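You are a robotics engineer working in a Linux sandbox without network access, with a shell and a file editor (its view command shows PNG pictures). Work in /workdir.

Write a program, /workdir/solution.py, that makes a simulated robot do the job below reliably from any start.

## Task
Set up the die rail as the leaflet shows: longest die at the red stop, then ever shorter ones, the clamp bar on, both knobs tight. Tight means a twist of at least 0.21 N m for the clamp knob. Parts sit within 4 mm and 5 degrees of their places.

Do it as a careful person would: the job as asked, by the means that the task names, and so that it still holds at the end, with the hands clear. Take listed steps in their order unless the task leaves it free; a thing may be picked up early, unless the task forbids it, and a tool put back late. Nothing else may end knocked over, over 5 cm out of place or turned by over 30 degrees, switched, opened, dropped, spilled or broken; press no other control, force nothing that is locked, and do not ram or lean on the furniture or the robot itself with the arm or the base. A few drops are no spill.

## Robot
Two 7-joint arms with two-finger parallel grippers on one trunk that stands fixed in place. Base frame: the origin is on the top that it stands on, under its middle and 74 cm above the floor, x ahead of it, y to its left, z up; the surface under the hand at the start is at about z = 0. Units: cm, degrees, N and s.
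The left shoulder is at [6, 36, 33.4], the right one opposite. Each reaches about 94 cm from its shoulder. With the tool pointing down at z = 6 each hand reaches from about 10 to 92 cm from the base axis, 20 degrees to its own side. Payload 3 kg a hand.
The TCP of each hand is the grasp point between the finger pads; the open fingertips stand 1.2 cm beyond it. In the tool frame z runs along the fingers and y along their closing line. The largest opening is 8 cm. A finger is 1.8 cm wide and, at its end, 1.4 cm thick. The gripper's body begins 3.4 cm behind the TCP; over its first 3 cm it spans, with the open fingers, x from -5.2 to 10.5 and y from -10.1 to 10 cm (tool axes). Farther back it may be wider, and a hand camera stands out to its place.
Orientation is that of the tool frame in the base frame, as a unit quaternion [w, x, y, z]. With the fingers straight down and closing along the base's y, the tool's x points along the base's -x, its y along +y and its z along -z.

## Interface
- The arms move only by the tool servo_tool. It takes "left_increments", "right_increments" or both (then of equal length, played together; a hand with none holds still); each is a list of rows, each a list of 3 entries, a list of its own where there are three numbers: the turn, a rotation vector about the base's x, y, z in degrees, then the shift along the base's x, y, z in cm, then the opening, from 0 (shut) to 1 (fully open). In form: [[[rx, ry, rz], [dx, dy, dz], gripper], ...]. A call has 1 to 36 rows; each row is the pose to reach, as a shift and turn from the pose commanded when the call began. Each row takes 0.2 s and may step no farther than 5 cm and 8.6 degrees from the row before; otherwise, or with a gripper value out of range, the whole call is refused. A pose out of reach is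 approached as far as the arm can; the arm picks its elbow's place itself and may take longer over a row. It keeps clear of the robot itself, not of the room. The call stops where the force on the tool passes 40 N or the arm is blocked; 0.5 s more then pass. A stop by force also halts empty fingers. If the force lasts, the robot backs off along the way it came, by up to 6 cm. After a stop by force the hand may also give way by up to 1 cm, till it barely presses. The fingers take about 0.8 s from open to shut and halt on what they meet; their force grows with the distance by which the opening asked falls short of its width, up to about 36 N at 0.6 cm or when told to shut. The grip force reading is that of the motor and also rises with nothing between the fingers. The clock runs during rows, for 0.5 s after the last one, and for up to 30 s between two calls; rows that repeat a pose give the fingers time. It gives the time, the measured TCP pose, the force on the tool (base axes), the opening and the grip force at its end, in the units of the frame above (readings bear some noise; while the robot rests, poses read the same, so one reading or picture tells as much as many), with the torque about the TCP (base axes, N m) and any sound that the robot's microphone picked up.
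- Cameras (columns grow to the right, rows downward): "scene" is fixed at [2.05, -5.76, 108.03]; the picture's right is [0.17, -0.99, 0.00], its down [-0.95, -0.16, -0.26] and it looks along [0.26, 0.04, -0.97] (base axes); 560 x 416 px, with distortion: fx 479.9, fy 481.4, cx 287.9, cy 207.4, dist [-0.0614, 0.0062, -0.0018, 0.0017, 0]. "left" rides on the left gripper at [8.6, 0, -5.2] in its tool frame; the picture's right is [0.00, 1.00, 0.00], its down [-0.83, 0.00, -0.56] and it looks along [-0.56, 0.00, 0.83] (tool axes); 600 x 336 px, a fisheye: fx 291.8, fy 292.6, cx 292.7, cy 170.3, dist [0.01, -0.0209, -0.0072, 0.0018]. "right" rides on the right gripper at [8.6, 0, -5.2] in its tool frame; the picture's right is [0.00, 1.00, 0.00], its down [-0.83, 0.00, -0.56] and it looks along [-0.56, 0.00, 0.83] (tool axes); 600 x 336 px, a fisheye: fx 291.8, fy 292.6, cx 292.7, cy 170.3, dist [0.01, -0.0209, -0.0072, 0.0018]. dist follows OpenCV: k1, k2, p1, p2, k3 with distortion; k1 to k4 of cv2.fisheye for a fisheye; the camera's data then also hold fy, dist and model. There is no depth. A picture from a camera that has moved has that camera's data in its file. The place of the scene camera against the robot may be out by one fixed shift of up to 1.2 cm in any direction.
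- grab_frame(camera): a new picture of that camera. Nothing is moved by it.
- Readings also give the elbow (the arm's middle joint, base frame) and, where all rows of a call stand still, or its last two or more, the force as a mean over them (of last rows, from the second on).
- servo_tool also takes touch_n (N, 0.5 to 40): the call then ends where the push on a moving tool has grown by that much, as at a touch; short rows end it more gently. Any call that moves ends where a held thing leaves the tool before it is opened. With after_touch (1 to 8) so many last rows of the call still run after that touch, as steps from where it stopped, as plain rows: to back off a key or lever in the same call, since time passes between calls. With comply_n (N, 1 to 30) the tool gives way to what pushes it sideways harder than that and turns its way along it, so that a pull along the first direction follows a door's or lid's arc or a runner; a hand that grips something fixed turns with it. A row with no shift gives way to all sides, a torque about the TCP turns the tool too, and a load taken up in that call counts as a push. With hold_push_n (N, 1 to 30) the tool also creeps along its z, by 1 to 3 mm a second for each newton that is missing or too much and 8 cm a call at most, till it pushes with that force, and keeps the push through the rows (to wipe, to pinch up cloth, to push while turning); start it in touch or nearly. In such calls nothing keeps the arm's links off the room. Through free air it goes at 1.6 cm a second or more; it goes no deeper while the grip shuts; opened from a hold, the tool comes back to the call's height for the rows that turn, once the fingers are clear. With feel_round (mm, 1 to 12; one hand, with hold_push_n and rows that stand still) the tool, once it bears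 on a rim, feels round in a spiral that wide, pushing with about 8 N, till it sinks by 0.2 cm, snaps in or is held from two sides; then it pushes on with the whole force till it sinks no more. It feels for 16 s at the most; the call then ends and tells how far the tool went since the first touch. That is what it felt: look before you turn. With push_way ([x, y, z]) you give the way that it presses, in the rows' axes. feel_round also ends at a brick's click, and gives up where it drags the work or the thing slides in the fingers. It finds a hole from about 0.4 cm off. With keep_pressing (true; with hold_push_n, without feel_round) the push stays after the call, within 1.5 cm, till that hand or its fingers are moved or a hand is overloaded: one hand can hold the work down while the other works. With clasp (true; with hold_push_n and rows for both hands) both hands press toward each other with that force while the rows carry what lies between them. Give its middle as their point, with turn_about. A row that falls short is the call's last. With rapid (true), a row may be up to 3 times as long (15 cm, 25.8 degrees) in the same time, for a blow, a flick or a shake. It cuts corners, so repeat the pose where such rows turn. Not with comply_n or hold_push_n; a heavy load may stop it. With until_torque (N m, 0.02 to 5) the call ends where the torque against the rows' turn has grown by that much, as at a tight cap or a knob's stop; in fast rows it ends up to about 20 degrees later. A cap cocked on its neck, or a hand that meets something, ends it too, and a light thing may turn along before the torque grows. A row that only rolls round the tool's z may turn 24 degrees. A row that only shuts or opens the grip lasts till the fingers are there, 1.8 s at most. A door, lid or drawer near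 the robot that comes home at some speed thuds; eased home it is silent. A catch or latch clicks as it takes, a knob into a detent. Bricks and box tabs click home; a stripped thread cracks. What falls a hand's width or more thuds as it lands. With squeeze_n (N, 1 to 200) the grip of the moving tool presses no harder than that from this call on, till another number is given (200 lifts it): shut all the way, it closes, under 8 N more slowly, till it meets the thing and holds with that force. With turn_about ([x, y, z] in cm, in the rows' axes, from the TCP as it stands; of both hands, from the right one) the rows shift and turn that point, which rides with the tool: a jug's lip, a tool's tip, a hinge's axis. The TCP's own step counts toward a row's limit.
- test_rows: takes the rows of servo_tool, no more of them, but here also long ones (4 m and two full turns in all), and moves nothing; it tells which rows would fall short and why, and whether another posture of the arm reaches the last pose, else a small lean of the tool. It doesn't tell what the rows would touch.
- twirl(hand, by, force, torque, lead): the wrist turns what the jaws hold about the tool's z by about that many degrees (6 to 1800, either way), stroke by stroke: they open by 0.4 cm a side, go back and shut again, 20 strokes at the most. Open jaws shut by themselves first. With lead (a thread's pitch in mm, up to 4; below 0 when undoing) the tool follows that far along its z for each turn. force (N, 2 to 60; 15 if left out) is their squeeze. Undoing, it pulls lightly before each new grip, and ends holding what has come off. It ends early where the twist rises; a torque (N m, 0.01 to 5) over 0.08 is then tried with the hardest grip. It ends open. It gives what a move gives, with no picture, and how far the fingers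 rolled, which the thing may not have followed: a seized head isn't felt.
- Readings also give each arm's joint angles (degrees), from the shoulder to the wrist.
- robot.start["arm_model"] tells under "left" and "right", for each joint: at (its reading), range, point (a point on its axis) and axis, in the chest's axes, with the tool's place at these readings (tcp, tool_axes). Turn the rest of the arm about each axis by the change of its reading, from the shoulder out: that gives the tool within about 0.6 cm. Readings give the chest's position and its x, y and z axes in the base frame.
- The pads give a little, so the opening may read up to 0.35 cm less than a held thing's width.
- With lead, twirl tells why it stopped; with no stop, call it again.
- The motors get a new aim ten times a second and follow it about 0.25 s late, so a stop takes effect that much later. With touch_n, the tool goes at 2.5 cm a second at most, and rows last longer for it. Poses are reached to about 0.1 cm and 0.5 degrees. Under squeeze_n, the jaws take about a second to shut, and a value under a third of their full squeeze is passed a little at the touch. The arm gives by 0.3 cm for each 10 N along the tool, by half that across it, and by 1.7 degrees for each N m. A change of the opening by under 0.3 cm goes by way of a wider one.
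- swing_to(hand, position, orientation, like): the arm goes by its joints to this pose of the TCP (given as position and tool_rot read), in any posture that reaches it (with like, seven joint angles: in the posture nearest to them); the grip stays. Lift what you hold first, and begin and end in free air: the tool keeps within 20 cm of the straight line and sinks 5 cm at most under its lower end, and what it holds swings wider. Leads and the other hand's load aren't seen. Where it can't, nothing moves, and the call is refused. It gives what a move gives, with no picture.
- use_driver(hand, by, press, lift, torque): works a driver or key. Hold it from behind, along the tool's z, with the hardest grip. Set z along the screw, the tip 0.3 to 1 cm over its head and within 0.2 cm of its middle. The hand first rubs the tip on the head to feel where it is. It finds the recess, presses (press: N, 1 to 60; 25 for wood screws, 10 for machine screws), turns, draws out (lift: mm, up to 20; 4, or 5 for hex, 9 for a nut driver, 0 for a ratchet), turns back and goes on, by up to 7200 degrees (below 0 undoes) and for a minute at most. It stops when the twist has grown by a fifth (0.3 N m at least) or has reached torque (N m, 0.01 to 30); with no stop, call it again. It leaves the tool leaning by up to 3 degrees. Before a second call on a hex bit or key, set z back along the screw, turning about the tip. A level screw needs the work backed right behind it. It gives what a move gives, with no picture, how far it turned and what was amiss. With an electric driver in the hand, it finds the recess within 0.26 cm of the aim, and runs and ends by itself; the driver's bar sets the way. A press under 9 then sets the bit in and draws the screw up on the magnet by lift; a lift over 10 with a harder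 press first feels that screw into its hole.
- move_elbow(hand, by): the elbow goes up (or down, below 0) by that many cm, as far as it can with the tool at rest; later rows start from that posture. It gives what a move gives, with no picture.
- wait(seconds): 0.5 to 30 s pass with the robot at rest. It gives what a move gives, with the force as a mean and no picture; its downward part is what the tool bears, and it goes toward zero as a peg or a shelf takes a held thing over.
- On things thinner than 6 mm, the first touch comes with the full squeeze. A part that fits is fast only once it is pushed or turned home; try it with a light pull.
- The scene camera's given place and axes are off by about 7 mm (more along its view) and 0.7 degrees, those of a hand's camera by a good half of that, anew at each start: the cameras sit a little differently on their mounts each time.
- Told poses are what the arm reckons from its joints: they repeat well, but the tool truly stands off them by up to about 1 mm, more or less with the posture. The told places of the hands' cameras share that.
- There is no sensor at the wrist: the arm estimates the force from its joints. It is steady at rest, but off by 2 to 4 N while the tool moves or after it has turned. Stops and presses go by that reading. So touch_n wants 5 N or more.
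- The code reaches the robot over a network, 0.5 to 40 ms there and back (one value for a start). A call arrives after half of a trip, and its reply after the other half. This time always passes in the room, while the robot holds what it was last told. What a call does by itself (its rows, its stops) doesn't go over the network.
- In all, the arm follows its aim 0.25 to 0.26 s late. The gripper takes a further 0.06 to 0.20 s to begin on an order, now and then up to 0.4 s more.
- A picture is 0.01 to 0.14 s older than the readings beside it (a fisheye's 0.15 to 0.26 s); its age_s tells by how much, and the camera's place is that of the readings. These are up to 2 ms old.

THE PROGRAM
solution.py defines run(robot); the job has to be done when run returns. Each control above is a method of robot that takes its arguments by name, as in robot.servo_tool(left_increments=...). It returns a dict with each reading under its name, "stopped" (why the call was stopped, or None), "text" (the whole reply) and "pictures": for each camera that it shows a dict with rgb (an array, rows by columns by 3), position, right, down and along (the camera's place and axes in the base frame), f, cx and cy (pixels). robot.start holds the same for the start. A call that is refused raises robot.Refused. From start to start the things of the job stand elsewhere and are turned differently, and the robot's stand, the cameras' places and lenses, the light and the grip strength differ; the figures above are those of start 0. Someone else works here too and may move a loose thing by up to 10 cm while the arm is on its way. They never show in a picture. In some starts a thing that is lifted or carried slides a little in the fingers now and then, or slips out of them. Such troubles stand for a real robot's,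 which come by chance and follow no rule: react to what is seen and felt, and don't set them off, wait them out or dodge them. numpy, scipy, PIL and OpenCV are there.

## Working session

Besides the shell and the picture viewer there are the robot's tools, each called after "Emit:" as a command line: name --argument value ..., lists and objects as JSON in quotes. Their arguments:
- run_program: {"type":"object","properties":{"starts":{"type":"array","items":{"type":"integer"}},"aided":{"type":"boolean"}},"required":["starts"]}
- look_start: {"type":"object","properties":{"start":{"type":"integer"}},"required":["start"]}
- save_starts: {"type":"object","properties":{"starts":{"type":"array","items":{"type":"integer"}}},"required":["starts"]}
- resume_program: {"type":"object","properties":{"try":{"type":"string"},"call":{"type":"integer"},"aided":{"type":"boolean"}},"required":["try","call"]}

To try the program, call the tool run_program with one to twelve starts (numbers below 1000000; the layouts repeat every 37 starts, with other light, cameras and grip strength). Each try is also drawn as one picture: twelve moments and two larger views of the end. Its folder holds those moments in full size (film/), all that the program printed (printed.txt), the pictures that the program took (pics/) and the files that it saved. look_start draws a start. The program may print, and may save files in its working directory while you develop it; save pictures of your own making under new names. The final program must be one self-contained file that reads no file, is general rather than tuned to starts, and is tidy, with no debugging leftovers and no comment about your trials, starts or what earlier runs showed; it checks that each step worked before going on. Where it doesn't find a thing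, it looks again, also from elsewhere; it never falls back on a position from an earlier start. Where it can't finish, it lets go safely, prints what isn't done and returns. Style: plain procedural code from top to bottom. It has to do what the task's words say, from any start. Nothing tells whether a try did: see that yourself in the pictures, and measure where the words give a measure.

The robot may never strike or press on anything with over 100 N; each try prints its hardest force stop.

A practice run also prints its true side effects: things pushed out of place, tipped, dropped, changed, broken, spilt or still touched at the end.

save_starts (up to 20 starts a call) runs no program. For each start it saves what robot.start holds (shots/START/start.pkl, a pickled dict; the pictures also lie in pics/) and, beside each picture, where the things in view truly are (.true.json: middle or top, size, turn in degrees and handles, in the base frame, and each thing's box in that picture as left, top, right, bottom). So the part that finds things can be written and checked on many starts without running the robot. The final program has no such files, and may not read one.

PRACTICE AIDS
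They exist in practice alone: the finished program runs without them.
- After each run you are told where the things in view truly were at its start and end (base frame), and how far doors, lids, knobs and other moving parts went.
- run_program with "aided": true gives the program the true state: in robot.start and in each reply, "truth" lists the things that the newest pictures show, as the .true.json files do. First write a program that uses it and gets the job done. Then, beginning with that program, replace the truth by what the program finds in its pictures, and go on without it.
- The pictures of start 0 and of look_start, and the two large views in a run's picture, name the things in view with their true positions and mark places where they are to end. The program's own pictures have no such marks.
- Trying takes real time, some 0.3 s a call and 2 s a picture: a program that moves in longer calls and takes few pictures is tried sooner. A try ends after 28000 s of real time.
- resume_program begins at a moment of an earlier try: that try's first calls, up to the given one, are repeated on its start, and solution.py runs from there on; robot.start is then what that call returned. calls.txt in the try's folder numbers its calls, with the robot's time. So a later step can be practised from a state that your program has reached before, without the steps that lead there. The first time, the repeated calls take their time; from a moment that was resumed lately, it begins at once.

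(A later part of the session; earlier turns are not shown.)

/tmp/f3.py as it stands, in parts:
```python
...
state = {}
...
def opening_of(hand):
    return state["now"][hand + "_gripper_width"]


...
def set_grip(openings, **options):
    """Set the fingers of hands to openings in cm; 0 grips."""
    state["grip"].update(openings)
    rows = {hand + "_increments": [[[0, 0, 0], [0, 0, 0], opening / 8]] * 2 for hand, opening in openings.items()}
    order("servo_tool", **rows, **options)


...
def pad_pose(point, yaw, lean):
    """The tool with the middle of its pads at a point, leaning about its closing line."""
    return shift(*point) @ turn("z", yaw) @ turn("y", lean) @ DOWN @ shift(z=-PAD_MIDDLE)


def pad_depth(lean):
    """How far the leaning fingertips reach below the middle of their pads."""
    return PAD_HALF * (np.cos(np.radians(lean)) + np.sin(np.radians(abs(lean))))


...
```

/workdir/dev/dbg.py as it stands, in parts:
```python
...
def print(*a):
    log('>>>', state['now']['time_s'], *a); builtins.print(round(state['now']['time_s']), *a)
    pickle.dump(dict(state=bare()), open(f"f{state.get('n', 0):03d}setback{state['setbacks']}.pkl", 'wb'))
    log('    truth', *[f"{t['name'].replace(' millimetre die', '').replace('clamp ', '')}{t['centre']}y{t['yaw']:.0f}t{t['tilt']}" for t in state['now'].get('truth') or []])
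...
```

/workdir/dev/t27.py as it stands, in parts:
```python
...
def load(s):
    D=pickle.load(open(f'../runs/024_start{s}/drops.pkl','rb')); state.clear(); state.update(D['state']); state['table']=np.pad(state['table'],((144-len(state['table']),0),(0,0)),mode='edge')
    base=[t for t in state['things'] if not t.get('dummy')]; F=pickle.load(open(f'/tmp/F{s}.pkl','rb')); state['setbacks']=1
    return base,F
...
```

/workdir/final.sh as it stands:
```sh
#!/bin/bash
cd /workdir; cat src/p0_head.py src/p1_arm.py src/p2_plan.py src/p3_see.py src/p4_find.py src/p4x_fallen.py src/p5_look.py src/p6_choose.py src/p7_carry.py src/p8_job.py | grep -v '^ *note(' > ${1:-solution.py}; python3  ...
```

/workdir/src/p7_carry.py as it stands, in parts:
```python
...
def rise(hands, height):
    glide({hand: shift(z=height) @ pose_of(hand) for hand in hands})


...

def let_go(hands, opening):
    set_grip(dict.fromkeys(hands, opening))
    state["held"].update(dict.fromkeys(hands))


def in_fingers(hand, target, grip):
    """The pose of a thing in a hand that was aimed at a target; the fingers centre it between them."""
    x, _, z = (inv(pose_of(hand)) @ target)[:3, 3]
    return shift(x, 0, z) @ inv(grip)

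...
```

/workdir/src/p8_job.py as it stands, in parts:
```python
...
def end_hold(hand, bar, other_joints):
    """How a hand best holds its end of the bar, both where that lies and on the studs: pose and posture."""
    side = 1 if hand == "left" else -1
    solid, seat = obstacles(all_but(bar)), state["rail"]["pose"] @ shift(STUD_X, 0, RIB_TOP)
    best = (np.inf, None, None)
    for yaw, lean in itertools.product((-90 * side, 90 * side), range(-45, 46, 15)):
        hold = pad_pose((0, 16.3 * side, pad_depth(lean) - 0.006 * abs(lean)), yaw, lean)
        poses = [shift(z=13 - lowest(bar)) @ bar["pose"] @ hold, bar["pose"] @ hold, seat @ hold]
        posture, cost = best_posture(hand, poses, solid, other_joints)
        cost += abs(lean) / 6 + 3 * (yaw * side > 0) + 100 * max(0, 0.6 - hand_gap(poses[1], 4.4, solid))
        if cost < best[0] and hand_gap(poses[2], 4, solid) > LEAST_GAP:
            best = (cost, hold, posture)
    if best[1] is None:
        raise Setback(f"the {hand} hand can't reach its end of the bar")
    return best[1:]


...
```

```bash
cd /workdir && cat src/p6_choose.py; cat dev/seq.py; ls runs | tail -30
```

```text
# ---------------------------------------------------------------- choosing grips and places

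FREE_HEIGHT, LEAST_GAP, STEEPEST = 11.0, 0.55, 76
PAD_MIDDLE, PAD_HALF = 0.3, 0.9


def pad_pose(point, yaw, lean):
    """The tool with the middle of its pads at a point, leaning about its closing line."""
    return shift(*point) @ turn("z", yaw) @ turn("y", lean) @ DOWN @ shift(z=-PAD_MIDDLE)


def pad_depth(lean):
    """How far the leaning fingertips reach below the middle of their pads."""
    return PAD_HALF * (np.cos(np.radians(lean)) + np.sin(np.radians(abs(lean))))


def grips(thing):
    """Ways to hold a thing, the best first: the tool's pose in its frame, the width there and a cost."""
    ways = []
    if thing["kind"] == "die":
        half = thing["length"] / 2
        far = 0.55 if half < 1.6 else half - 1
        for height, lean, yaw in itertools.product((3.9, 4.5), range(-110, 111, 10), (0, 180)):
            cost = (lean / 30) ** 2 + (height - 3.9)
            for along in (0, far, -far):
                ways.append((pad_pose((along, 0, height), yaw, lean), DIE_BODY, cost + abs(along)))
            for across in (0, 0.5, -0.5):
                ways.append((pad_pose((0, across, height), yaw + 90, lean), 2 * half, cost + abs(across) + half / 2))
        for lean, yaw in itertools.product(range(-165, 181, 15), (0, 180)):  # these only serve to shift it
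            ways.append((pad_pose((0, 0, 2.3), yaw + 90, lean), 2 * half, 18))
            for along in (0, far, -far):
                ways.append((pad_pose((along, 0, 1.6), yaw, lean), DIE_SHOULDERS, 19 + abs(along)))
                ways.append((turn("x", 90) @ pad_pose((along, 2.6, 0), yaw, lean), DIE_HEIGHT, 19 + abs(along)))
    elif thing["kind"] == "bar":
        for along, lean, yaw in itertools.product(np.arange(-9, 9.1, 1.5), range(-30, 31, 10), (90, -90)):
            cost = (lean / 15) ** 2 + (along / 1.5) ** 2
            ways.append((pad_pose((0, along, 0.2 + pad_depth(lean)), yaw, lean), BAR_WIDTH, cost))
    else:
        for lean, yaw in itertools.product(range(-165, 181, 15), range(0, 360, 30)):
            height = 1.75 if abs(lean) < 100 else 1.0
            ways.append((pad_pose((0, 0, height), yaw, lean), KNOB_WIDTH, min(abs(lean) / 5, 6 + abs(lean) / 60)))
    own = obstacles([{**thing, "pose": np.eye(4)}], [])
    ways = [{"pose": pose, "width": width, "cost": cost} for pose, width, cost in ways
            if cloud_gap(carry(pose, HAND_BODY), own) > 0.4]
    return sorted(ways, key=lambda grip: grip["cost"])


def lean_of(pose):
    return np.degrees(np.arccos(np.clip(-pose[2, 2], -1, 1)))


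def drawn_up(pose, height):
    """A tool pose lifted square to its closing line, so that open fingers pass what lies between them."""
    return shift(*height * ((0, 0, 1) - pose[2, 1] * pose[:3, 1])) @ pose


def stance(hand, thing, grip, margins, solid, turn_on=0):
    """How a hand comes down on a thing where it rests, with room to roll on by so much; None if it can't."""
    pose = thing["pose"] @ grip["pose"]
    if lean_of(pose) > STEEPEST or abs(pose[2, 1]) > 0.65:
        return None
    openings = [min(grip["width"] + margin, 8) for margin in margins]
    gaps = np.minimum([hand_gap(pose, opening, solid) for opening in openings], hand_gap(pose, grip["width"], solid))
    if max(gaps) < LEAST_GAP:
        return None
    choice = int(np.argmax(np.minimum(gaps, 1.2)))
    above = shift(z=max(FREE_HEIGHT - lowest(thing), 4)) @ pose
    if min(hand_gap(drawn_up(pose, 4), openings[choice], solid) + 2, hand_gap(above, openings[choice], solid)) < 2.5:
        return None
    posture, cost = best_posture(hand, [above] + [pose @ turn("z", by) for by in range(0, turn_on + 1, 40)], solid)
    if cost > 12 + 4 * state["setbacks"]:
        return None
    cost += 4 * max(0, 1.2 - gaps[choice]) + choice + 12 * abs(pose[2, 1])
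    cost += state["random"].uniform(0, state["setbacks"])
    return {"hand": hand, "grip": grip, "place": thing["pose"], "opening": openings[choice],
            "posture": posture, "cost": cost}


def pick_ups(thing, ways, solid, enough=40):
    """Some ways to pick a thing up, the best first."""
    found = []
    for grip in ways:
        found += [pick for hand in HANDS if (pick := stance(hand, thing, grip, (2.6, 1.3), solid))]
        if len(found) >= enough:
            break
    return sorted(found, key=lambda pick: pick["cost"] + pick["grip"]["cost"])


def plan_to_goal(thing, goal, things):
    """The best way to take a thing straight to its goal: a pick and a put, or None."""
    solid = obstacles(things)
    ways = [grip for grip in grips(thing) if grip["width"] == goal["width"] and lean_of(grip["pose"]) <= goal["lean"]]
    best = (np.inf, None)
    for pick in pick_ups(thing, ways, solid):
        cost = pick["cost"] + pick["grip"]["cost"]
        if cost > best[0]:
            break
        for place in goal["places"]:
            put = stance(pick["hand"], {**thing, "pose": place}, pick["grip"], (1.0,), solid, goal["roll"])
            if put and cost + put["cost"] < best[0]:
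                best = (cost + put["cost"], (pick, put))
    return best[1]


def free_spots(thing, things):
    """Spots with room round them, well in from the table's edges: in turns near the thing and handy for both arms."""
    spots, inside = GRID[::6, ::6].reshape(-1, 3), state["table"][::6, ::6].ravel()
    room = box_gaps(spots + (0, 0, 0.5), obstacles(things)).min(1)
    spots, room, inside = (values[(room > 5) & (inside > 8)] for values in (spots, room, inside))
    stretch = np.array([((norm(spots[:, :2] - SHOULDER[hand][:2], axis=1) - 46) / 8) ** 2 for hand in HANDS])
    costs = np.array([stretch.min(0) + norm(spots - centre(thing), axis=1) / 15, stretch.max(0) / 4])
    costs += np.clip(11 - room, 0, None) / 2 + np.clip(22 - inside, 0, None) / 4
    costs += state["random"].uniform(0, 0.5 * state["setbacks"], len(spots))
    found = []
    while len(found) < 12 and np.isfinite(costs).any():
        found.append(spots[costs[len(found) % 2].argmin()])
        costs[:, norm(spots - found[-1], axis=1) < 6] = np.inf
    return found


def plan_to_table(thing, things, useful, rest, picks=None):
    """A pick and a put that take a thing to a free spot, where it rests turned so and useful(thing) holds."""
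    solid = obstacles(things)
    if picks is None:
        rested = resting(thing, rest, 0, 0)["pose"]
        ways = [grip for grip in grips(thing) if lean_of(rested @ grip["pose"]) < STEEPEST
                and hand_gap(rested @ grip["pose"], grip["width"], obstacles([], [])) > LEAST_GAP]
        picks = pick_ups(thing, ways, solid, 16)[:6]
    for spot in free_spots(thing, things) if picks else []:
        plans = []
        for yaw in range(0, 360, 30):
            there = resting(thing, turn("z", yaw) @ rest, *spot[:2])
            outer = carry(there["pose"], box_surface(boxes(thing), 1.5))
            if cloud_gap(outer, solid) > 2 and on_table(outer, 3).all():
                plans += [(pick, put) for pick in picks
                          if (put := stance(pick["hand"], there, pick["grip"], (1.6,), solid))]
        plans.sort(key=lambda plan: plan[0]["cost"] + plan[0]["grip"]["cost"] + plan[1]["cost"])
        for pick, put in plans[:3]:
            if useful({**thing, "pose": put["place"]}):
                return pick, put
    return None


def rests_of(thing):
    """The ways in which a thing can rest on the table, the nearest to how it lies first."""
    step = 30 if thing["kind"] == "knob" else 180
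    rests = [rest @ turn("z", yaw) for rest in RESTS[thing["kind"]].values()
             for yaw in range(0, 360 if abs(rest[2, 2]) < 0.99 else 1, step)]
    return sorted(rests, key=lambda rest: -rest[2, :3] @ thing["pose"][2, :3])


def plan_towards(thing, goal, things, moves=3):
    """The first of some moves that take a thing to its goal: a pick, a put and whether that is the goal."""
    plan = plan_to_goal(thing, goal, things) if upright(thing) else None
    if plan:
        return (*plan, True)
    if thing["kind"] == "knob" and not upright(thing):  # it rolls on by itself, so each move just rights it further
        plans = (plan_to_table(thing, things, lambda _: True, rest)
                 for rest in sorted(rests_of(thing), key=lambda rest: -round(rest[2, 2], 2))
                 if rest[2, 2] > thing["pose"][2, 2] - 0.1)
        return next(((*plan, False) for plan in plans if plan), None)
    steps = [(np.eye(4), 1)]
    if not upright(thing):
        steps += [(rest, 2) for rest in rests_of(thing) if rest[2, 2] < 0.9]
    for rest, more in steps:
        if more < moves:
            plan = plan_to_table(thing, things, lambda there: plan_towards(there, goal, things, more), rest)
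            if plan:
                return (*plan, False)
    return None


def plan_away(other, point):
    """A move that takes a loose thing well away from a point, or None."""
    plan = plan_to_table(other, all_but(other), lambda there: norm(centre(there) - point) > 18, rests_of(other)[0])
    return plan and (other, *plan, False)


def plan_next_move(thing, goal):
    """What to carry next so that a thing gets to its goal: that thing, or a loose one that is in the way."""
    loose = [other for kind in RESTS for other in things_of(kind) if other is not thing]
    at_goal = carry(goal["places"][0], box_surface(boxes(thing), 1))
    for other in loose:
        if cloud_gap(at_goal, obstacles([other], [])) < 1 and (move := plan_away(other, at_goal[0])):
            return move
    move = plan_towards(thing, goal, all_but(thing))
    if move:
        return (thing, *move)
    near = sorted(loose, key=lambda other: box_gaps(centre(thing), obstacles([other], [])).min())[:3]
    for blocking in itertools.chain(*[itertools.combinations(near, count) for count in (1, 2, 3)]):
        if plan_towards(thing, goal, all_but(thing, *blocking)):
            for other in blocking:
                if move := plan_away(other, centre(thing)):
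                    return move
    return None


def trouble_with(thing, goal, things, moves):
    """The cost of the first of so many moves that take a thing to its goal."""
    move = plan_towards(thing, goal, things, moves)
    return move[0]["cost"] + move[0]["grip"]["cost"] if move else np.inf


def plan_slide(thing, goal, moves, limit):
    """How fingertips can slide a thing to where its trouble is below a limit: a pick and an offset, or None."""
    solid = obstacles(all_but(thing))
    outer = carry(thing["pose"], box_surface(boxes(thing), 1))
    touches = [pad_pose((*centre(thing)[:2], outer[:, 2].max() + pad_depth(lean)), yaw, lean)
               for lean in (0, 30, -30) for yaw in range(0, 360, 45)]
    best = (limit, None)
    for offset in lattice((-8, -5, -3, 0, 3, 5, 8), (0, -5, 5), [0]):
        gaps = [cloud_gap(outer + share * offset, solid) for share in np.linspace(0, 1, 8)]
        if not offset.any() or min(gaps) < min(gaps[0] - 0.2, 1.5) or not on_table(outer + offset, 3).all():
            continue
        options = []
        for touch in touches:
            poses = [shift(z=FREE_HEIGHT - lowest(thing)) @ touch, touch, shift(*offset) @ touch]
            if min(hand_gap(pose, 0, solid) for pose in poses) > LEAST_GAP:
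                for hand in HANDS:
                    posture, cost = best_posture(hand, poses, solid)
                    options.append({"hand": hand, "posture": posture, "opening": 0, "cost": cost + lean_of(touch) / 10,
                                    "grip": {"pose": inv(thing["pose"]) @ touch}})
        pick = min(options, key=lambda pick: pick["cost"], default={"cost": np.inf})
        cost = pick["cost"] + norm(offset) / 4
        if cost < min(best[0], 20):
            cost += trouble_with({**thing, "pose": shift(*offset) @ thing["pose"]}, goal, all_but(thing), moves)
            best = min(best, (cost, (pick, offset)), key=lambda option: option[0])
    return best[1]
import sys
for d in sys.argv[1:]:
    L=[l.split() for l in open(d+'/calls.txt')]; t0=0; out=''; prev=None
    print('==',d)
    for l in L:
        n,t,k=int(l[0]),float(l[1]),l[3]; dt=t-t0; t0=t
        if k=='swing_to':
            if prev!='swing_to' and 's' in out: print(out); out=''
            if not out: out=f'#{n} t{t:.0f} '
            out+='W'
        elif k=='grab_frame': out+='[P]'
        elif k=='servo_tool': out+=f' s{dt:.1f}'
        elif k=='twirl': out+=' T'
        prev=k
    print(out)
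031_start255596
031_start391457
031_start449142
031_start590198
031_start647266
031_start692095
031_start708186
032_start111
032_start113
032_start116
032_start117
032_start125
032_start130
032_start137
032_start145
033_start310580
033_start320433
033_start342936
033_start417044
033_start440507
033_start588207
033_start666348
033_start700661
034_start310580
034_start440507
034_start588207
035_start588207
036_start588207
037_start440507
038_start310580
```

```bash
cd /workdir && cat build.sh; cat dev/dbg.py; ls runs/034_start588207 runs/033_start440507; tail -5 runs/033_start440507/calls.txt; grep -n "miss" runs/034_start588207/log.txt | head; cat runs/037_start440507/printed.txt | head -40; cat runs/038_start310580/printed.txt | head -40
```

```text
#!/bin/bash
cd /workdir; cat src/p[0-9]*.py dev/dbg.py $@ > solution.py; python3 -m py_compile solution.py


# ---- development aids
import pickle, time, json, builtins
LOG = open('log.txt', 'w')
def log(*a): builtins.print(*a, file=LOG, flush=True)
_order = order
def order(control, **a):
    t = time.time()
    try:
        r = _order(control, **a)
    except Setback as e:
        log('   !!', e, {k: np.round(v, 1).tolist() for k, v in a.items() if k in ('position', 'like')}); raise
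    if state.get('verbose', True) and control not in ('grab_frame', 'test_rows'):
        hs = [h for h in HANDS if h + '_increments' in a or a.get('hand') == h]
        n = state['now']
        log('   .', control, round(n['time_s'], 1), {k: v for k, v in a.items() if 'incre' not in k and k not in ('position', 'orientation', 'like', 'hand', 'turn_about')} or '',
              *[f"{h[0]} {n[h+'_position']} F{n[h+'_force']} M{n[h+'_moment']} w{n[h+'_gripper_width']} J{np.round(n[h+'_joint angles']).astype(int).tolist()}" for h in hs], (r or '')[:60].replace('the force on the tool changed','TOUCH') if control != 'twirl' else r,
              *[l[:150] for l in n['text'].split('\n') if not l.startswith(('stopped', 'strokes', 'left', 'right', 'chest', 'time_s', 'truth', 'pictures'))])
    return r
def snap(hand, tag=''):
    order('grab_frame', camera=hand)
    state['n'] = state.get('n', 0) + 1
    p = dict(state['now']['pictures'][hand]); p['rgb'] = cv2.imencode('.png', p['rgb'])[1]
    pickle.dump(dict(pic=p, hand=hand, now={k: v for k, v in state['now'].items() if k != 'pictures'}), open(f"s{state['n']:03d}{tag}.pkl", 'wb'))
_take_view = take_view
def take_view(hand):
    before = pose_of(hand); _order('wait', seconds=0.5); d = inv(before) @ pose_of(hand)
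    snap(hand)
    v = read_picture(hand, state['now']['pictures'][hand]); v['n'] = state['n']
    return v
def bare():
    return {k: v for k, v in state.items() if k not in ('robot', 'now')}
def note(tag, *a):
    if tag in ('locate', 'hold', 'rail', 'seated', 'there'):
        thing, found, share, views = a
        d = found['pose'] @ inv(thing['pose']); c = centre(found)
        dc = c - centre(thing); rv = rotation_vector(d)
        if tag == 'hold': dc = dc @ views[0]['tool'][:3, :3]; rv = rv @ views[0]['tool'][:3, :3]
        T = [t for t in state['now'].get('truth') or [] if t['name'].endswith(thing['kind'])]
        tt = min(T, key=lambda t: norm(c - t['centre'])) if T else None
        log(tag, f"s{views[0]['n'] if views else 0}", name(thing), 'moved', dc.round(2), rv.round(1), 'merit', np.round(share, 2), 'at', c.round(2), round(heading(found['pose'][:, 0]), 1),
            *(['| err', (c - tt['centre']).round(2), tt['yaw'], tt['tilt']] if tt else []))
        if views and tag not in ('rail', 'there'): pickle.dump(dict(tag=tag, thing=thing, found=found, state=bare(), views=[v['n'] for v in views]), open(f"f{views[0]['n']:03d}{tag}.pkl", 'wb'))
    elif tag == 'plan':
        th, pick, put, last = a; g = pick['grip']
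        log('PLAN', name(th), pick['hand'], 'w', g['width'], 'open', pick['opening'], 'at', g['pose'][:3, 3].round(1), 'lean', round(lean_of(pick['place'] @ g['pose'])), round(lean_of(put['place'] @ g['pose'])), 'costs', round(pick['cost'], 1), round(put['cost'], 1), 'goal' if last else put['place'][:2, 3].round())
    elif tag == 'stock':
        pickle.dump(dict(state=bare()), open(f"f{state['n']:03d}stock.pkl", 'wb'))
        log('STOCK', {h: m.round(2).tolist() for h, m in state['mount'].items()})
        for t in state['things'] + a[0]: log('  ', name(t), round(t['pose'][2, 2], 2), t.get('slot', ''), centre(t).round(2), round(heading(t['pose'][:, 0]), 1), t.get('fitted', ''))
    else: log(tag.upper(), *a)
def print(*a):
    log('>>>', state['now']['time_s'], *a); builtins.print(round(state['now']['time_s']), *a)
    pickle.dump(dict(state=bare()), open(f"f{state.get('n', 0):03d}setback{state['setbacks']}.pkl", 'wb'))
    log('    truth', *[f"{t['name'].replace(' millimetre die', '').replace('clamp ', '')}{t['centre']}y{t['yaw']:.0f}t{t['tilt']}" for t in state['now'].get('truth') or []])
_run = run
def run(robot):
    import traceback
    t = time.time()
    try: _run(robot)
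    except Exception: log(traceback.format_exc()); builtins.print(traceback.format_exc()[-600:])
    log('real', round(time.time() - t), 'cpu', round(time.process_time()), 'robot', state['now']['time_s'])
runs/033_start440507:
calls.txt
film
film.png
pics
printed.txt
solution.py

runs/034_start588207:
calls.txt
f022stock.pkl
f023locate.pkl
f024hold.pkl
f025hold.pkl
f026seated.pkl
f027locate.pkl
f028hold.pkl
f029hold.pkl
f030seated.pkl
f031locate.pkl
f032hold.pkl
f033hold.pkl
f034seated.pkl
f035locate.pkl
f036hold.pkl
f037hold.pkl
f038seated.pkl
f039locate.pkl
f040hold.pkl
f041hold.pkl
f042seated.pkl
f043locate.pkl
f044hold.pkl
f045hold.pkl
f046seated.pkl
f047locate.pkl
f048hold.pkl
f049hold.pkl
f050seated.pkl
f051seated.pkl
f052seated.pkl
f053locate.pkl
f054locate.pkl
f055hold.pkl
f056locate.pkl
f057locate.pkl
f058hold.pkl
f059hold.pkl
f060seated.pkl
f061seated.pkl
f062locate.pkl
f063hold.pkl
f064hold.pkl
f065locate.pkl
f065setback0.pkl
f079stock.pkl
f080locate.pkl
f081hold.pkl
f082hold.pkl
f083locate.pkl
f084seated.pkl
f085locate.pkl
f086seated.pkl
f086setback1.pkl
film
film.png
log.txt
pics
printed.txt
s001.pkl
s002.pkl
s003.pkl
s004.pkl
s005.pkl
s006.pkl
s007.pkl
s008.pkl
s009.pkl
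s010.pkl
s011.pkl
s012.pkl
s013.pkl
s014.pkl
s015.pkl
s016.pkl
s017.pkl
s018.pkl
s019.pkl
s020.pkl
s021.pkl
s022.pkl
s023.pkl
s024.pkl
s025.pkl
s026.pkl
s027.pkl
s028.pkl
s029.pkl
s030.pkl
s031.pkl
s032.pkl
s033.pkl
s034.pkl
s035.pkl
s036.pkl
s037.pkl
s038.pkl
s039.pkl
s040.pkl
s041.pkl
s042.pkl
s043.pkl
s044.pkl
s045.pkl
s046.pkl
s047.pkl
s048.pkl
s049.pkl
s050.pkl
s051.pkl
s052.pkl
s053.pkl
s054.pkl
s055.pkl
s056.pkl
s057.pkl
s058.pkl
s059.pkl
s060.pkl
s061.pkl
s062.pkl
s063.pkl
s064.pkl
s065.pkl
s066.pkl
s067.pkl
s068.pkl
s069.pkl
s070.pkl
s071.pkl
s072.pkl
s073.pkl
s074.pkl
s075.pkl
s076.pkl
s077.pkl
s078.pkl
s079.pkl
s080.pkl
s081.pkl
s082.pkl
s083.pkl
s084.pkl
s085.pkl
s086.pkl
solution.py
528 1150.3 s wait
529 1150.3 s grab_frame
530 1152.1 s wait
531 1153.7 s swing_to
532 1155.2 s swing_to
388:>>> 602.3 Trying again: the fingers missed the knob.
['stops so far: 1, the hardest at 40 N'] [26.5, 16.27, 7.32] [26.53, -16.23, 7.22] [0.002, 0.707, 0.707, 0.0] [0.0, -0.707, 0.707, -0.001]
[26.48, 16.28, 5.05] [-0.1, 1.3, 2.5] | [26.54, -16.24, 4.99] [1.7, 0.3, -0.4] stopped in row 17 (right hand): the force on the tool changed by as much as
['stops so far: 1, the hardest at 40 N'] [31.56, 16.13, 7.39] [31.52, -16.3, 7.19] [-0.092, 0.701, 0.701, 0.09] [0.001, -0.707, 0.707, 0.001]
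[31.56, 16.1, 5.12] [-1.2, -1.0, -1.0] | [31.53, -16.33, 4.96] [-1.0, 0.9, 0.0] stopped in row 17 (right hand): the force on the tool changed by as much as
```

```bash
cd /workdir && sed -n '/^SLIDE/,+14p' runs/034_start440507/log.txt | cut -c1-260; echo; sed -n '/^SLIDE/,+14p' runs/034_start310580/log.txt | cut -c1-260; sed -n 372,392p runs/033_start440507/calls.txt; cat runs/034_start588207/printed.txt; grep -n ">>>" runs/034_start*/log.txt
```

```text
SLIDE bar left [ 0. -5.  0.] 3.2
   . servo_tool 571.4  l [25.99, -8.1, 17.26] F[0.8, -3.5, -0.2] M[0.37, 0.03, -0.16] w0.0 J[55, 4, 10, 140, -1, 36, 87] 
   . swing_to 572.7  l [25.9, -8.1, 31.22] F[0.6, -4.8, 2.0] M[0.59, -0.17, -0.25] w0.0 J[47, -10, 18, 133, 4, 57, 83] 
   . swing_to 574.7  l [47.51, 15.67, 46.97] F[0.7, -4.6, 0.4] M[0.61, -0.16, -0.17] w0.0 J[16, -19, 8, 119, 2, 79, 34] 
   . swing_to 576.7  l [42.61, 45.8, 61.7] F[2.0, -2.2, -0.2] M[0.39, 0.04, -0.14] w0.0 J[-14, -28, -1, 105, 0, 100, -14] 
   . swing_to 578.5  l [48.85, 29.16, 30.3] F[2.2, -1.5, -2.6] M[0.43, 0.14, 0.07] w0.0 J[-10, 4, 29, 118, -20, 95, -30] 
   . swing_to 580.3  l [33.37, 10.25, 15.17] F[2.5, 1.6, -2.3] M[0.13, 0.19, 0.16] w0.0 J[-20, 35, 73, 131, -40, 89, -45] 
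   . swing_to 582.1  l [16.56, -3.55, 27.27] F[0.7, 1.6, -2.6] M[-0.24, 0.02, -0.11] w0.0 J[-25, 69, 111, 143, -61, 84, -59] 
   . swing_to 583.4  l [16.55, -3.52, 13.24] F[0.0, 0.8, -0.4] M[-0.11, 0.05, 0.05] w0.0 J[-20, 65, 88, 148, -77, 69, -55] 
locate s59 bar moved [0.05 0.05 0.  ] [ 0.   0.  -0.1] merit 0.92 at [16.58 -3.49  0.5 ] 174.4 | err [-0.02  0.01  0.  ] -96.0 0
   . servo_tool 585.8  l [16.58, -3.48, 8.64] F[-0.4, 1.8, 0.6] M[-0.23, -0.1, 0.1] w0.0 J[-16, 66, 80, 147, -84, 64, -53] 
   . servo_tool 589.0 {'touch_n': 9} l [16.53, -3.54, 2.23] F[0.5, -1.4, -1.2] M[0.22, 0.09, -0.13] w0.0 J[-10, 69, 69, 144, -94, 61, -50] 
   . servo_tool 593.6 {'hold_push_n': 7, 'push_way': [0, 0, -1]} l [16.65, -8.51, 2.22] F[-0.3, 1.1, 6.0] M[-0.02, 0.15, -0.13] w0.0 J[-3, 71, 69, 135, -90, 62, -51] 
   . servo_tool 595.1  l [16.61, -8.42, 11.96] F[0.5, -2.4, -1.3] M[0.33, 0.12, -0.22] w0.0 J[-10, 65, 84, 139, -78, 68, -55] 
PLAN bar left w 3.0 open 5.6 at [-0.   1.5  1.4] lean 0 0 costs 2.5 0.8 goal

SLIDE bar left [-3.  0.  0.] 1.1
   . swing_to 597.6  r [48.71, -22.43, 38.45] F[-1.9, -2.7, 1.0] M[0.43, 0.25, 0.1] w2.58 J[12, -20, 5, 132, 2, 66, 5] 
   . swing_to 599.1  r [42.54, -45.72, 61.62] F[-1.8, -3.0, 1.1] M[0.4, 0.17, 0.02] w2.58 J[-14, -28, -1, 105, 0, 100, -14] 
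   . servo_tool 600.5  l [42.57, 45.79, 61.6] F[5.6, -2.0, 4.4] M[0.41, 0.62, 0.22] w0.0 J[-14, -28, -1, 105, 0, 100, -15] 
   . swing_to 602.2  l [50.76, 15.39, 36.26] F[6.5, -1.4, 4.8] M[0.37, 0.73, 0.25] w0.0 J[10, -11, 15, 127, -3, 64, 28] 
   . swing_to 603.9  l [23.27, -4.66, 13.16] F[5.6, -1.7, 3.9] M[0.41, 0.66, 0.16] w0.0 J[36, 5, 30, 149, -6, 27, 71] 
locate s70 bar moved [0.16 0.01 0.  ] [ 0.  0. -0.] merit 0.95 at [23.42 -4.7   0.5 ] 178.6 | err [ 0.22 -0.    0.  ] -91.0 0
   . servo_tool 606.4  l [23.39, -4.72, 8.69] F[5.1, -2.2, 3.9] M[0.37, 0.68, 0.07] w0.0 J[38, 13, 26, 148, -16, 21, 79] 
   . servo_tool 609.7 {'touch_n': 9} l [23.46, -4.64, 2.27] F[0.0, 1.1, 1.3] M[-0.04, -0.07, 0.0] w0.0 J[47, 25, 15, 144, -28, 13, 88] 
   . servo_tool 612.9 {'hold_push_n': 7, 'push_way': [0, 0, -1]} l [20.6, -4.87, 2.26] F[5.6, -0.4, 6.3] M[0.1, 0.1, -0.06] w0.0 J[51, 24, 14, 146, -29, 12, 92] 
   . servo_tool 614.4  l [20.43, -4.75, 11.95] F[1.8, 0.5, -1.7] M[-0.08, 0.15, -0.13] w0.0 J[39, 6, 31, 150, -7, 25, 76] 
PLAN bar right w 3.0 open 5.6 at [ 0.  -0.1  1.5] lean 10 10 costs 2.7 1.5 goal
   . swing_to 617.5  l [50.25, 14.36, 35.3] F[1.3, 0.6, -0.5] M[-0.07, -0.05, 0.08] w0.0 J[12, -11, 15, 128, -4, 62, 30] 
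   . swing_to 619.3  l [42.58, 45.76, 61.69] F[1.5, 0.4, -1.4] M[0.01, 0.01, 0.12] w0.0 J[-14, -28, -1, 105, 0, 100, -15] 
   . servo_tool 620.6  r [42.55, -45.7, 61.62] F[-2.4, -1.6, 2.5] M[0.2, 0.14, -0.07] w5.58 J[-14, -28, -1, 105, 0, 100, -14] 
372 578.7 s grab_frame
373 591.9 s servo_tool
374 593.2 s swing_to
375 595.8 s swing_to
376 597.6 s swing_to
377 600.1 s swing_to
378 602.0 s swing_to
379 603.8 s swing_to
380 605.1 s swing_to
381 606.1 s wait
382 606.1 s grab_frame
383 608.2 s servo_tool
384 611.7 s servo_tool
385 614.0 s servo_tool
386 615.5 s servo_tool
387 618.0 s servo_tool
388 619.4 s swing_to
389 621.3 s swing_to
390 623.3 s swing_to
391 625.2 s swing_to
392 626.2 s wait
602 Trying again: the fingers missed the knob.
1096 The die rail is set up.
runs/034_start310580/log.txt:123:>>> 246.0 Trying again: the 50 mm die has slipped.
runs/034_start310580/log.txt:450:>>> 707.4 Trying again: the fingers missed the knob.
runs/034_start310580/log.txt:586:>>> 1278.5 The die rail is set up.
runs/034_start440507/log.txt:468:>>> 730.4 Trying again: the fingers missed the knob.
runs/034_start440507/log.txt:571:>>> 1204.2 The die rail is set up.
runs/034_start588207/log.txt:388:>>> 602.3 Trying again: the fingers missed the knob.
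runs/034_start588207/log.txt:492:>>> 1096.3 The die rail is set up.
```

```bash
cd /workdir && python3 - <<'E'
import glob,pickle,numpy as np,collections
from scipy.spatial.transform import Rotation
C=collections.Counter()
for d in sorted(glob.glob('runs/03[24]_start*')+glob.glob('runs/02[5-9]_start*')):
    got={}
    for f in sorted(glob.glob(d+'/f*hold.pkl')):
        try: D=pickle.load(open(f,'rb'))
        except Exception as e: continue
        if D['thing']['kind']!='bar': continue
        try: S=pickle.load(open(d+'/s%03d.pkl'%D['views'][0],'rb'))
        except Exception: continue
        h=S['hand']; p=S['now'][h+'_position']
        if abs(abs(p[1])-16.3)<3 and p[2]<9:
            w,x,y,z=S['now'][h+'_tool_rot']; R=Rotation.from_quat((x,y,z,w)).as_matrix()
            got[h]=int(round(np.degrees(np.arccos(-R[2,2]))/15)*15)
    if got: C[(got.get('left'),got.get('right'))]+=1
print(C)
E
```

```text
Counter({(15, 0): 11, (0, 15): 6, (0, 0): 1})
```

```bash
cd /workdir && for s in 588207:388 440507:468 310580:450; do d=${s%:*}; n=${s#*:}; echo == $d; sed -n "$((n-14)),$((n+2))p" runs/034_start$d/log.txt | cut -c1-330; done; diff <(cat src/p[0-9]*.py dev/dbg.py) runs/034_start588207/solution.py | head -40
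```

```text
== 588207
   . servo_tool 575.9  r [31.54, 16.5, 7.52] F[0.7, 0.7, -0.8] M[-0.02, 0.02, 0.05] w4.21 J[74, 30, -10, 119, 10, 32, 57]  stops so far: 3, the hardest at 40 N
   . servo_tool 577.4  r [31.52, 16.58, 11.07] F[0.9, 1.2, -1.2] M[-0.08, 0.1, 0.02] w4.21 J[75, 26, -11, 119, 9, 36, 58]  stops so far: 3, the hardest at 40 N
   . servo_tool 578.3  r [31.52, 16.61, 12.23] F[0.9, 1.3, -0.1] M[0.01, -0.13, -0.03] w4.21 J[75, 24, -11, 119, 8, 38, 59]  stops so far: 3, the hardest at 40 N
PLAN knob left w 3.1 open 5.7 at [0. 0. 2.] lean 0 0 costs 0.1 0.2 goal
   . swing_to 583.7  r [55.81, -11.95, 39.06] F[0.9, 2.6, -0.1] M[-0.37, 0.05, 0.02] w4.21 J[34, -2, -10, 112, 4, 69, 22]  stops so far: 3, the hardest at 40 N
   . swing_to 586.4  r [42.69, -45.74, 61.62] F[-0.8, 0.2, -0.5] M[0.02, -0.07, 0.07] w4.21 J[-14, -28, -1, 105, 0, 100, -15]  stops so far: 3, the hardest at 40 N
   . servo_tool 588.1  l [42.57, 45.78, 61.61] F[-3.6, 0.5, 1.1] M[0.22, -0.45, -0.35] w5.7 J[-15, -28, 0, 105, 0, 100, -15]  stops so far: 3, the hardest at 40 N
   . swing_to 590.6  l [58.44, 22.25, 39.12] F[0.0, -0.4, -0.9] M[0.01, 0.17, -0.06] w5.7 J[12, -4, 4, 115, -1, 68, -59]  stops so far: 3, the hardest at 40 N
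   . swing_to 592.4  l [45.75, -4.07, 13.02] F[3.6, 1.9, 1.4] M[0.01, 0.68, 0.1] w5.7 J[39, 20, 6, 124, -4, 35, -102]  stops so far: 3, the hardest at 40 N
locate s65 knob moved [-0.04 -0.11  0.  ] [0. 0. 0.] merit 0.88 at [45.76 -4.22  1.2 ] 0.0 | err [-0.04 -0.12  0.  ] -75.0 0
   . servo_tool 595.4  l [45.86, -4.26, 8.6] F[2.2, 1.4, 0.6] M[0.0, 0.52, 0.11] w5.7 J[39, 26, 6, 123, -5, 31, -102]  stops so far: 3, the hardest at 40 N
   . servo_tool 598.9 {'touch_n': 9} l [45.77, -4.25, 2.1] F[0.8, 0.2, 1.4] M[-0.1, -0.06, 0.17] w5.7 J[40, 35, 5, 122, -7, 24, -100]  stops so far: 3, the hardest at 40 N
   . servo_tool 600.8  l [45.77, -4.25, 2.1] F[1.3, 0.7, 1.5] M[-0.16, 0.01, 0.16] w0.0 J[40, 35, 5, 122, -7, 24, -100]  stops so far: 3, the hardest at 40 N
   . servo_tool 602.3  l [45.77, -4.25, 2.1] F[1.2, 0.9, 1.3] M[-0.18, -0.01, 0.14] w5.75 J[40, 35, 5, 122, -7, 24, -100]  stops so far: 3, the hardest at 40 N
>>> 602.3 Trying again: the fingers missed the knob.
    truth seventy[34.0, 9.1, 4.4]y-90t0 fifty[34.0, 3.1, 4.4]y90t0 forty[34.0, -1.4, 4.4]y-90t0 thirty[34.0, -4.9, 4.4]y-90t0 twenty five[34.0, -7.6, 4.4]y90t0 twenty[34.0, -9.9, 4.4]y-90t0 fifteen[34.0, -11.7, 4.4]y-90t0 bar[31.6, 0.0, 4.3]y90t0 knob[31.6, 16.5, 6.7]y-50t0 knob[43.2, -9.5, 1.2]y-75t0 die leaflet[64.2, 4.7, 13.3
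   . wait 603.9 {'seconds': 1}  stops so far: 3, the hardest at 40 N
== 440507
   . servo_tool 709.1  r [26.62, 16.55, 7.62] F[0.5, -0.2, -0.3] M[0.0, 0.05, 0.0] w4.21 J[79, 28, -10, 123, 10, 31, 31] 
   . servo_tool 710.6  r [26.51, 16.57, 11.08] F[-0.8, -0.7, 0.3] M[0.03, -0.11, -0.15] w4.21 J[80, 23, -11, 124, 9, 35, 33] 
   . servo_tool 711.5  r [26.52, 16.58, 12.33] F[-1.4, -1.1, -1.4] M[0.0, -0.14, -0.16] w4.21 J[80, 22, -11, 124, 8, 36, 33] 
PLAN knob left w 3.1 open 5.7 at [ 0. -0.  2.] lean 0 0 costs 0.3 0.3 goal
   . swing_to 714.6  r [54.05, -10.49, 38.7] F[-1.0, -0.1, 0.3] M[-0.21, 0.08, 0.03] w4.21 J[38, -3, -11, 114, 4, 68, 9] 
   . swing_to 716.7  r [42.54, -45.83, 61.68] F[0.9, 1.7, -0.8] M[-0.18, 0.3, -0.04] w4.21 J[-14, -28, -1, 105, 0, 100, -15] 
   . servo_tool 718.0  l [42.58, 45.8, 61.66] F[1.3, -3.1, -0.2] M[0.27, 0.1, -0.1] w5.7 J[-14, -28, 0, 105, 0, 100, -15] 
   . swing_to 720.0  l [55.63, 24.77, 35.86] F[0.1, -1.5, -0.2] M[0.2, 0.08, -0.11] w5.7 J[-3, -8, 19, 123, -9, 65, -68] 
   . swing_to 721.9  l [38.51, 0.89, 13.06] F[0.8, -0.3, -0.3] M[0.04, 0.12, -0.03] w5.7 J[5, 12, 41, 141, -16, 30, -121] 
locate s71 knob moved [ 0.07 -0.02  0.  ] [0. 0. 0.] merit 0.84 at [38.59  0.9   1.2 ] 0.0 | err [-0.01  0.    0.  ] -57.0 0
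   . servo_tool 724.1  l [38.54, 0.91, 8.53] F[-1.1, -0.6, -0.7] M[-0.01, -0.11, -0.1] w5.7 J[9, 20, 34, 140, -26, 26, -114] 
   . servo_tool 727.4 {'touch_n': 9} l [38.61, 0.87, 2.03] F[-1.0, 1.3, 0.0] M[-0.17, 0.0, 0.07] w5.7 J[17, 30, 24, 136, -38, 19, -105] 
   . servo_tool 728.9  l [38.61, 0.87, 2.03] F[-0.7, 1.3, 0.3] M[-0.16, 0.03, 0.05] w0.0 J[17, 30, 24, 136, -38, 19, -105] 
   . servo_tool 730.4  l [38.61, 0.87, 2.03] F[-0.8, 1.4, 0.3] M[-0.15, 0.03, 0.05] w5.75 J[17, 30, 24, 136, -38, 19, -105] 
>>> 730.4 Trying again: the fingers missed the knob.
    truth seventy[29.0, 9.1, 4.4]y-90t0 fifty[29.0, 3.1, 4.4]y90t0 forty[29.0, -1.4, 4.4]y-90t0 thirty[29.0, -4.9, 4.4]y90t0 twenty five[29.0, -7.6, 4.4]y90t0 twenty[29.0, -9.9, 4.4]y90t0 fifteen[29.0, -11.6, 4.4]y-90t0 bar[26.5, 0.0, 4.3]y-90t0 knob[26.6, 16.5, 6.7]y-128t0 knob[41.9, -5.3, 1.2]y-58t0 die leaflet[60.2, 9.8, 13.3
   . wait 731.9 {'seconds': 1} 
== 310580
seated s77 bar moved [ 0.04  0.07 -0.08] [0. 0. 0.] merit 0.92 at [31.55 -0.07  4.22] -0.2 | err [-0.05 -0.17 -0.08] -90.0 0
rail s78 rail moved [ 0.02 -0.01  0.  ] [0. 0. 0.] merit 0.91 at [3.285e+01 3.000e-02 2.800e+00] -0.2
seated s78 bar moved [ 0.05  0.06 -0.  ] [0. 0. 0.] merit 0.92 at [31.61  0.09  4.3 ] -0.2 | err [ 0.01 -0.01 -0.  ] -90.0 0
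PLAN knob right w 3.1 open 5.7 at [-0. -0.  2.] lean 0 0 costs 0.1 0.3 goal
   . swing_to 691.7  l [49.04, 27.93, 35.4] F[3.1, -1.6, -0.1] M[0.38, 0.45, 0.03] w3.99 J[2, -18, 11, 134, -7, 68, -25] 
   . swing_to 693.2  l [42.49, 45.84, 61.62] F[5.7, -1.9, 0.5] M[0.55, 0.82, 0.01] w3.99 J[-14, -28, -1, 105, 0, 100, -15] 
   . servo_tool 694.6  r [31.56, -16.28, 12.21] F[-0.4, 1.2, -2.4] M[-0.16, -0.08, -0.02] w5.7 J[-26, -28, 77, 166, 55, 34, -90] 
   . swing_to 696.5  r [36.32, -0.8, 19.95] F[-0.2, -1.0, -0.1] M[0.21, 0.21, 0.06] w5.7 J[4, -5, 44, 146, 25, 35, -36] 
   . swing_to 698.5  r [46.06, 2.68, 13.03] F[-0.3, -0.8, 0.7] M[0.18, 0.04, 0.15] w5.7 J[36, 19, 8, 126, -5, 35, 18] 
locate s79 knob moved [-0.12  0.07  0.  ] [0. 0. 0.] merit 0.87 at [45.96  2.7   1.2 ] 0.0 | err [-0.14  0.    0.  ] -138.0 0
   . servo_tool 700.8  r [45.94, 2.69, 8.55] F[-1.1, -0.5, -1.1] M[0.12, 0.02, 0.12] w5.7 J[36, 25, 7, 126, -6, 30, 19] 
   . servo_tool 704.4 {'touch_n': 9} r [45.98, 2.67, 2.03] F[0.0, -0.6, 1.3] M[0.12, -0.07, 0.02] w5.7 J[37, 34, 6, 124, -8, 22, 20] 
   . servo_tool 705.9  r [46.0, 2.66, 2.03] F[0.4, -0.8, 1.2] M[0.16, 0.0, 0.03] w0.0 J[37, 34, 6, 124, -8, 22, 20] 
   . servo_tool 707.4  r [46.0, 2.66, 2.02] F[0.2, -0.9, 1.3] M[0.16, 0.01, 0.02] w5.73 J[37, 34, 6, 124, -8, 22, 20] 
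>>> 707.4 Trying again: the fingers missed the knob.
    truth seventy[34.0, 9.1, 4.4]y-90t0 fifty[34.0, 3.1, 4.4]y90t0 forty[34.0, -1.4, 4.4]y-90t0 thirty[34.0, -4.9, 4.4]y90t0 twenty five[34.0, -7.6, 4.4]y-90t0 twenty[34.0, -9.9, 4.4]y-90t0 fifteen[34.0, -11.7, 4.4]y-90t0 bar[31.6, 0.1, 4.3]y-90t0 knob[45.7, 8.5, 1.2]y-143t0 knob[41.7, -15.9, 1.2]y-124t0 die leaflet[64.4, -4.8, 
   . wait 709.0 {'seconds': 1} 
```

```bash
cd /workdir && cp -r src src_v3 && python3 - <<'E'
import re
p='src/p8_job.py'; s=open(p).read()
a="hold = pad_pose((0, 16.3 * side, pad_depth(lean) - 0.006 * abs(lean)), yaw, lean)"
b="hold = pad_pose((0, 16.3 * side, 0.1 + pad_depth(lean)), yaw, lean)"
assert a in s; open(p,'w').write(s.replace(a,b))
p='src/p7_carry.py'; s=open(p).read()
a='''def let_go(hands, opening):
    set_grip(dict.fromkeys(hands, opening))
    state["held"].update(dict.fromkeys(hands))
'''
b='''def let_go(hands, opening):
    """Open the fingers; where they are halted, try again a little higher."""
    for _ in range(3):
        set_grip(dict.fromkeys(hands, opening))
        if min(opening_of(hand) for hand in hands) > opening - 0.3:
            break
        rise(hands, 0.15)
    state["held"].update(dict.fromkeys(hands))
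'''
assert a in s; open(p,'w').write(s.replace(a,b))
E
cat > solution.py <<'E'
import numpy as np
def run(robot):
    r = robot.start
    def go(rows, **k):
        nonlocal r
        r = robot.servo_tool(left_increments=rows, **k); return r
    def show(tag):
        print(tag, round(r['time_s'],1), r['left_position'], r['left_force'], r['left_gripper_width'], r['stopped'], [l for l in r['text'].split('\n') if 'stops' in l])
    show('start'); print(r['left_tool_rot'], r['right_position'], r['right_gripper_width'])
    z0 = r['left_position'][2]
    for opening in (0, 0.06):
        for k in range(8):
            d = -5 if k % 2 == 0 else 5
            rows = [[[0,0,0],[0,0,0],opening]]*4 + [[[0,0,0],[0,d*i/16,0],opening] for i in range(1,17)]
            go(rows, hold_push_n=7, push_way=[0,0,-1]); show(f'slide {opening} {k}')
            go([[[0,0,0],[0,0,1.5],opening]]*2)
            if k == 7: go([[[0,0,0],[0,0,0],0.06]]*2); opening = 0.06
            dz = z0 - r['left_position'][2]
            go([[[0,0,0],[0,0,dz*i/3],opening] for i in (1,2,3,3)], touch_n=9)
E
```

```text
(no output)
```

Emit:
resume_program --try "033_start440507" --call 384

```text
start 440507: the program ran to its end; ended at 721 s after 50 calls; force stops 0; side effects: none; picture: runs/039_start440507/film.png
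truly, at the start (base frame, cm): seventy millimetre die middle [43.5, 35.6, 3.6], turned -80.0 degrees; fifty millimetre die middle [32.7, -30.1, 2.6], turned 164.0 degrees; forty millimetre die middle [37.3, 11.0, 2.6], turned -103.0 degrees; thirty millimetre die middle [21.5, -27.2, 1.3], turned 144.0 degrees; twenty five millimetre die middle [22.7, -19.8, 2.6], turned -25.0 degrees; twenty millimetre die middle [42.9, 51.8, 1.3], turned -57.0 degrees; fifteen millimetre die middle [41.5, -27.4, 3.6], turned -96.0 degrees; clamp bar middle [16.6, -3.5, 0.5], turned -96.0 degrees; clamp knob middle [44.8, 11.9, 1.2], turned -162.0 degrees; clamp knob middle [38.6, 0.9, 1.2], turned -57.0 degrees; die holder middle [41.9, -23.7, 1.1], turned -96.0 degrees; die holder middle [43.7, 34.6, 1.1], turned -80.0 degrees; die leaflet middle [60.2, 9.8, 13.3], turned -89.0 degrees
truly, at the end (base frame, cm): seventy millimetre die middle [29.0, 9.1, 4.4], turned -90.0 degrees; fifty millimetre die middle [29.0, 3.1, 4.4], turned 90.0 degrees; forty millimetre die middle [29.0, -1.4, 4.4], turned -90.0 degrees; thirty millimetre die middle [29.0, -4.9, 4.4], turned 90.0 degrees; twenty five millimetre die middle [29.0, -7.6, 4.4], turned 90.0 degrees; twenty millimetre die middle [29.0, -9.9, 4.4], turned 90.0 degrees; fifteen millimetre die middle [29.0, -11.6, 4.4], turned -90.0 degrees; clamp bar middle [16.0, -3.9, 0.5], turned -96.0 degrees; clamp knob middle [44.8, 11.9, 1.2], turned -162.0 degrees; clamp knob middle [38.6, 0.9, 1.2], turned -57.0 degrees; die holder middle [41.9, -23.7, 1.1], turned -96.0 degrees
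start 611.7 [16.59, -3.47, 2.24] [-1.3, 0.4, 0.6] 0.0 None []
[0.003, 0.385, 0.923, 0.002] [42.63, -45.81, 61.65] 2.59
slide 0 0 616.2 [16.59, -8.47, 2.21] [1.2, 5.7, 7.5] 0.0 None []
slide 0 1 623.0 [16.58, -3.58, 2.22] [0.5, -3.6, 5.5] 0.0 None []
slide 0 2 629.7 [16.62, -8.53, 2.2] [-0.9, 1.4, 6.1] 0.0 None []
slide 0 3 636.4 [16.54, -3.66, 2.21] [0.8, -4.0, 7.5] 0.0 None []
slide 0 4 643.1 [16.63, -8.45, 2.2] [2.0, 4.6, 7.8] 0.0 None []
slide 0 5 649.8 [16.56, -3.58, 2.23] [-0.4, -2.9, 7.2] 0.0 None []
slide 0 6 656.5 [16.61, -8.47, 2.21] [0.8, 5.2, 7.3] 0.0 None []
slide 0 7 663.2 [16.51, -3.56, 2.22] [2.0, -5.3, 6.1] 0.0 None []
slide 0.06 0 671.2 [16.63, -8.41, 2.21] [0.7, 2.2, 8.2] 0.38 None []
slide 0.06 1 678.0 [16.55, -3.58, 2.2] [-0.1, -3.8, 5.8] 0.41 None []
slide 0.06 2 684.7 [16.55, -8.5, 2.19] [0.7, 2.3, 5.9] 0.38 None []
slide 0.06 3 691.4 [16.53, -3.53, 2.21] [-0.1, -3.5, 8.2] 0.43 None []
slide 0.06 4 698.1 [16.6, -8.41, 2.21] [0.2, 4.8, 6.3] 0.38 None []
slide 0.06 5 704.8 [16.56, -3.54, 2.19] [1.5, -0.3, 5.4] 0.41 None []
slide 0.06 6 711.5 [16.57, -8.38, 2.2] [1.4, 2.7, 7.1] 0.38 None []
slide 0.06 7 718.2 [16.54, -3.53, 2.22] [0.8, -2.4, 7.0] 0.41 None []
```

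```bash
cd /workdir && ./build.sh
```

```text
(no output)
```

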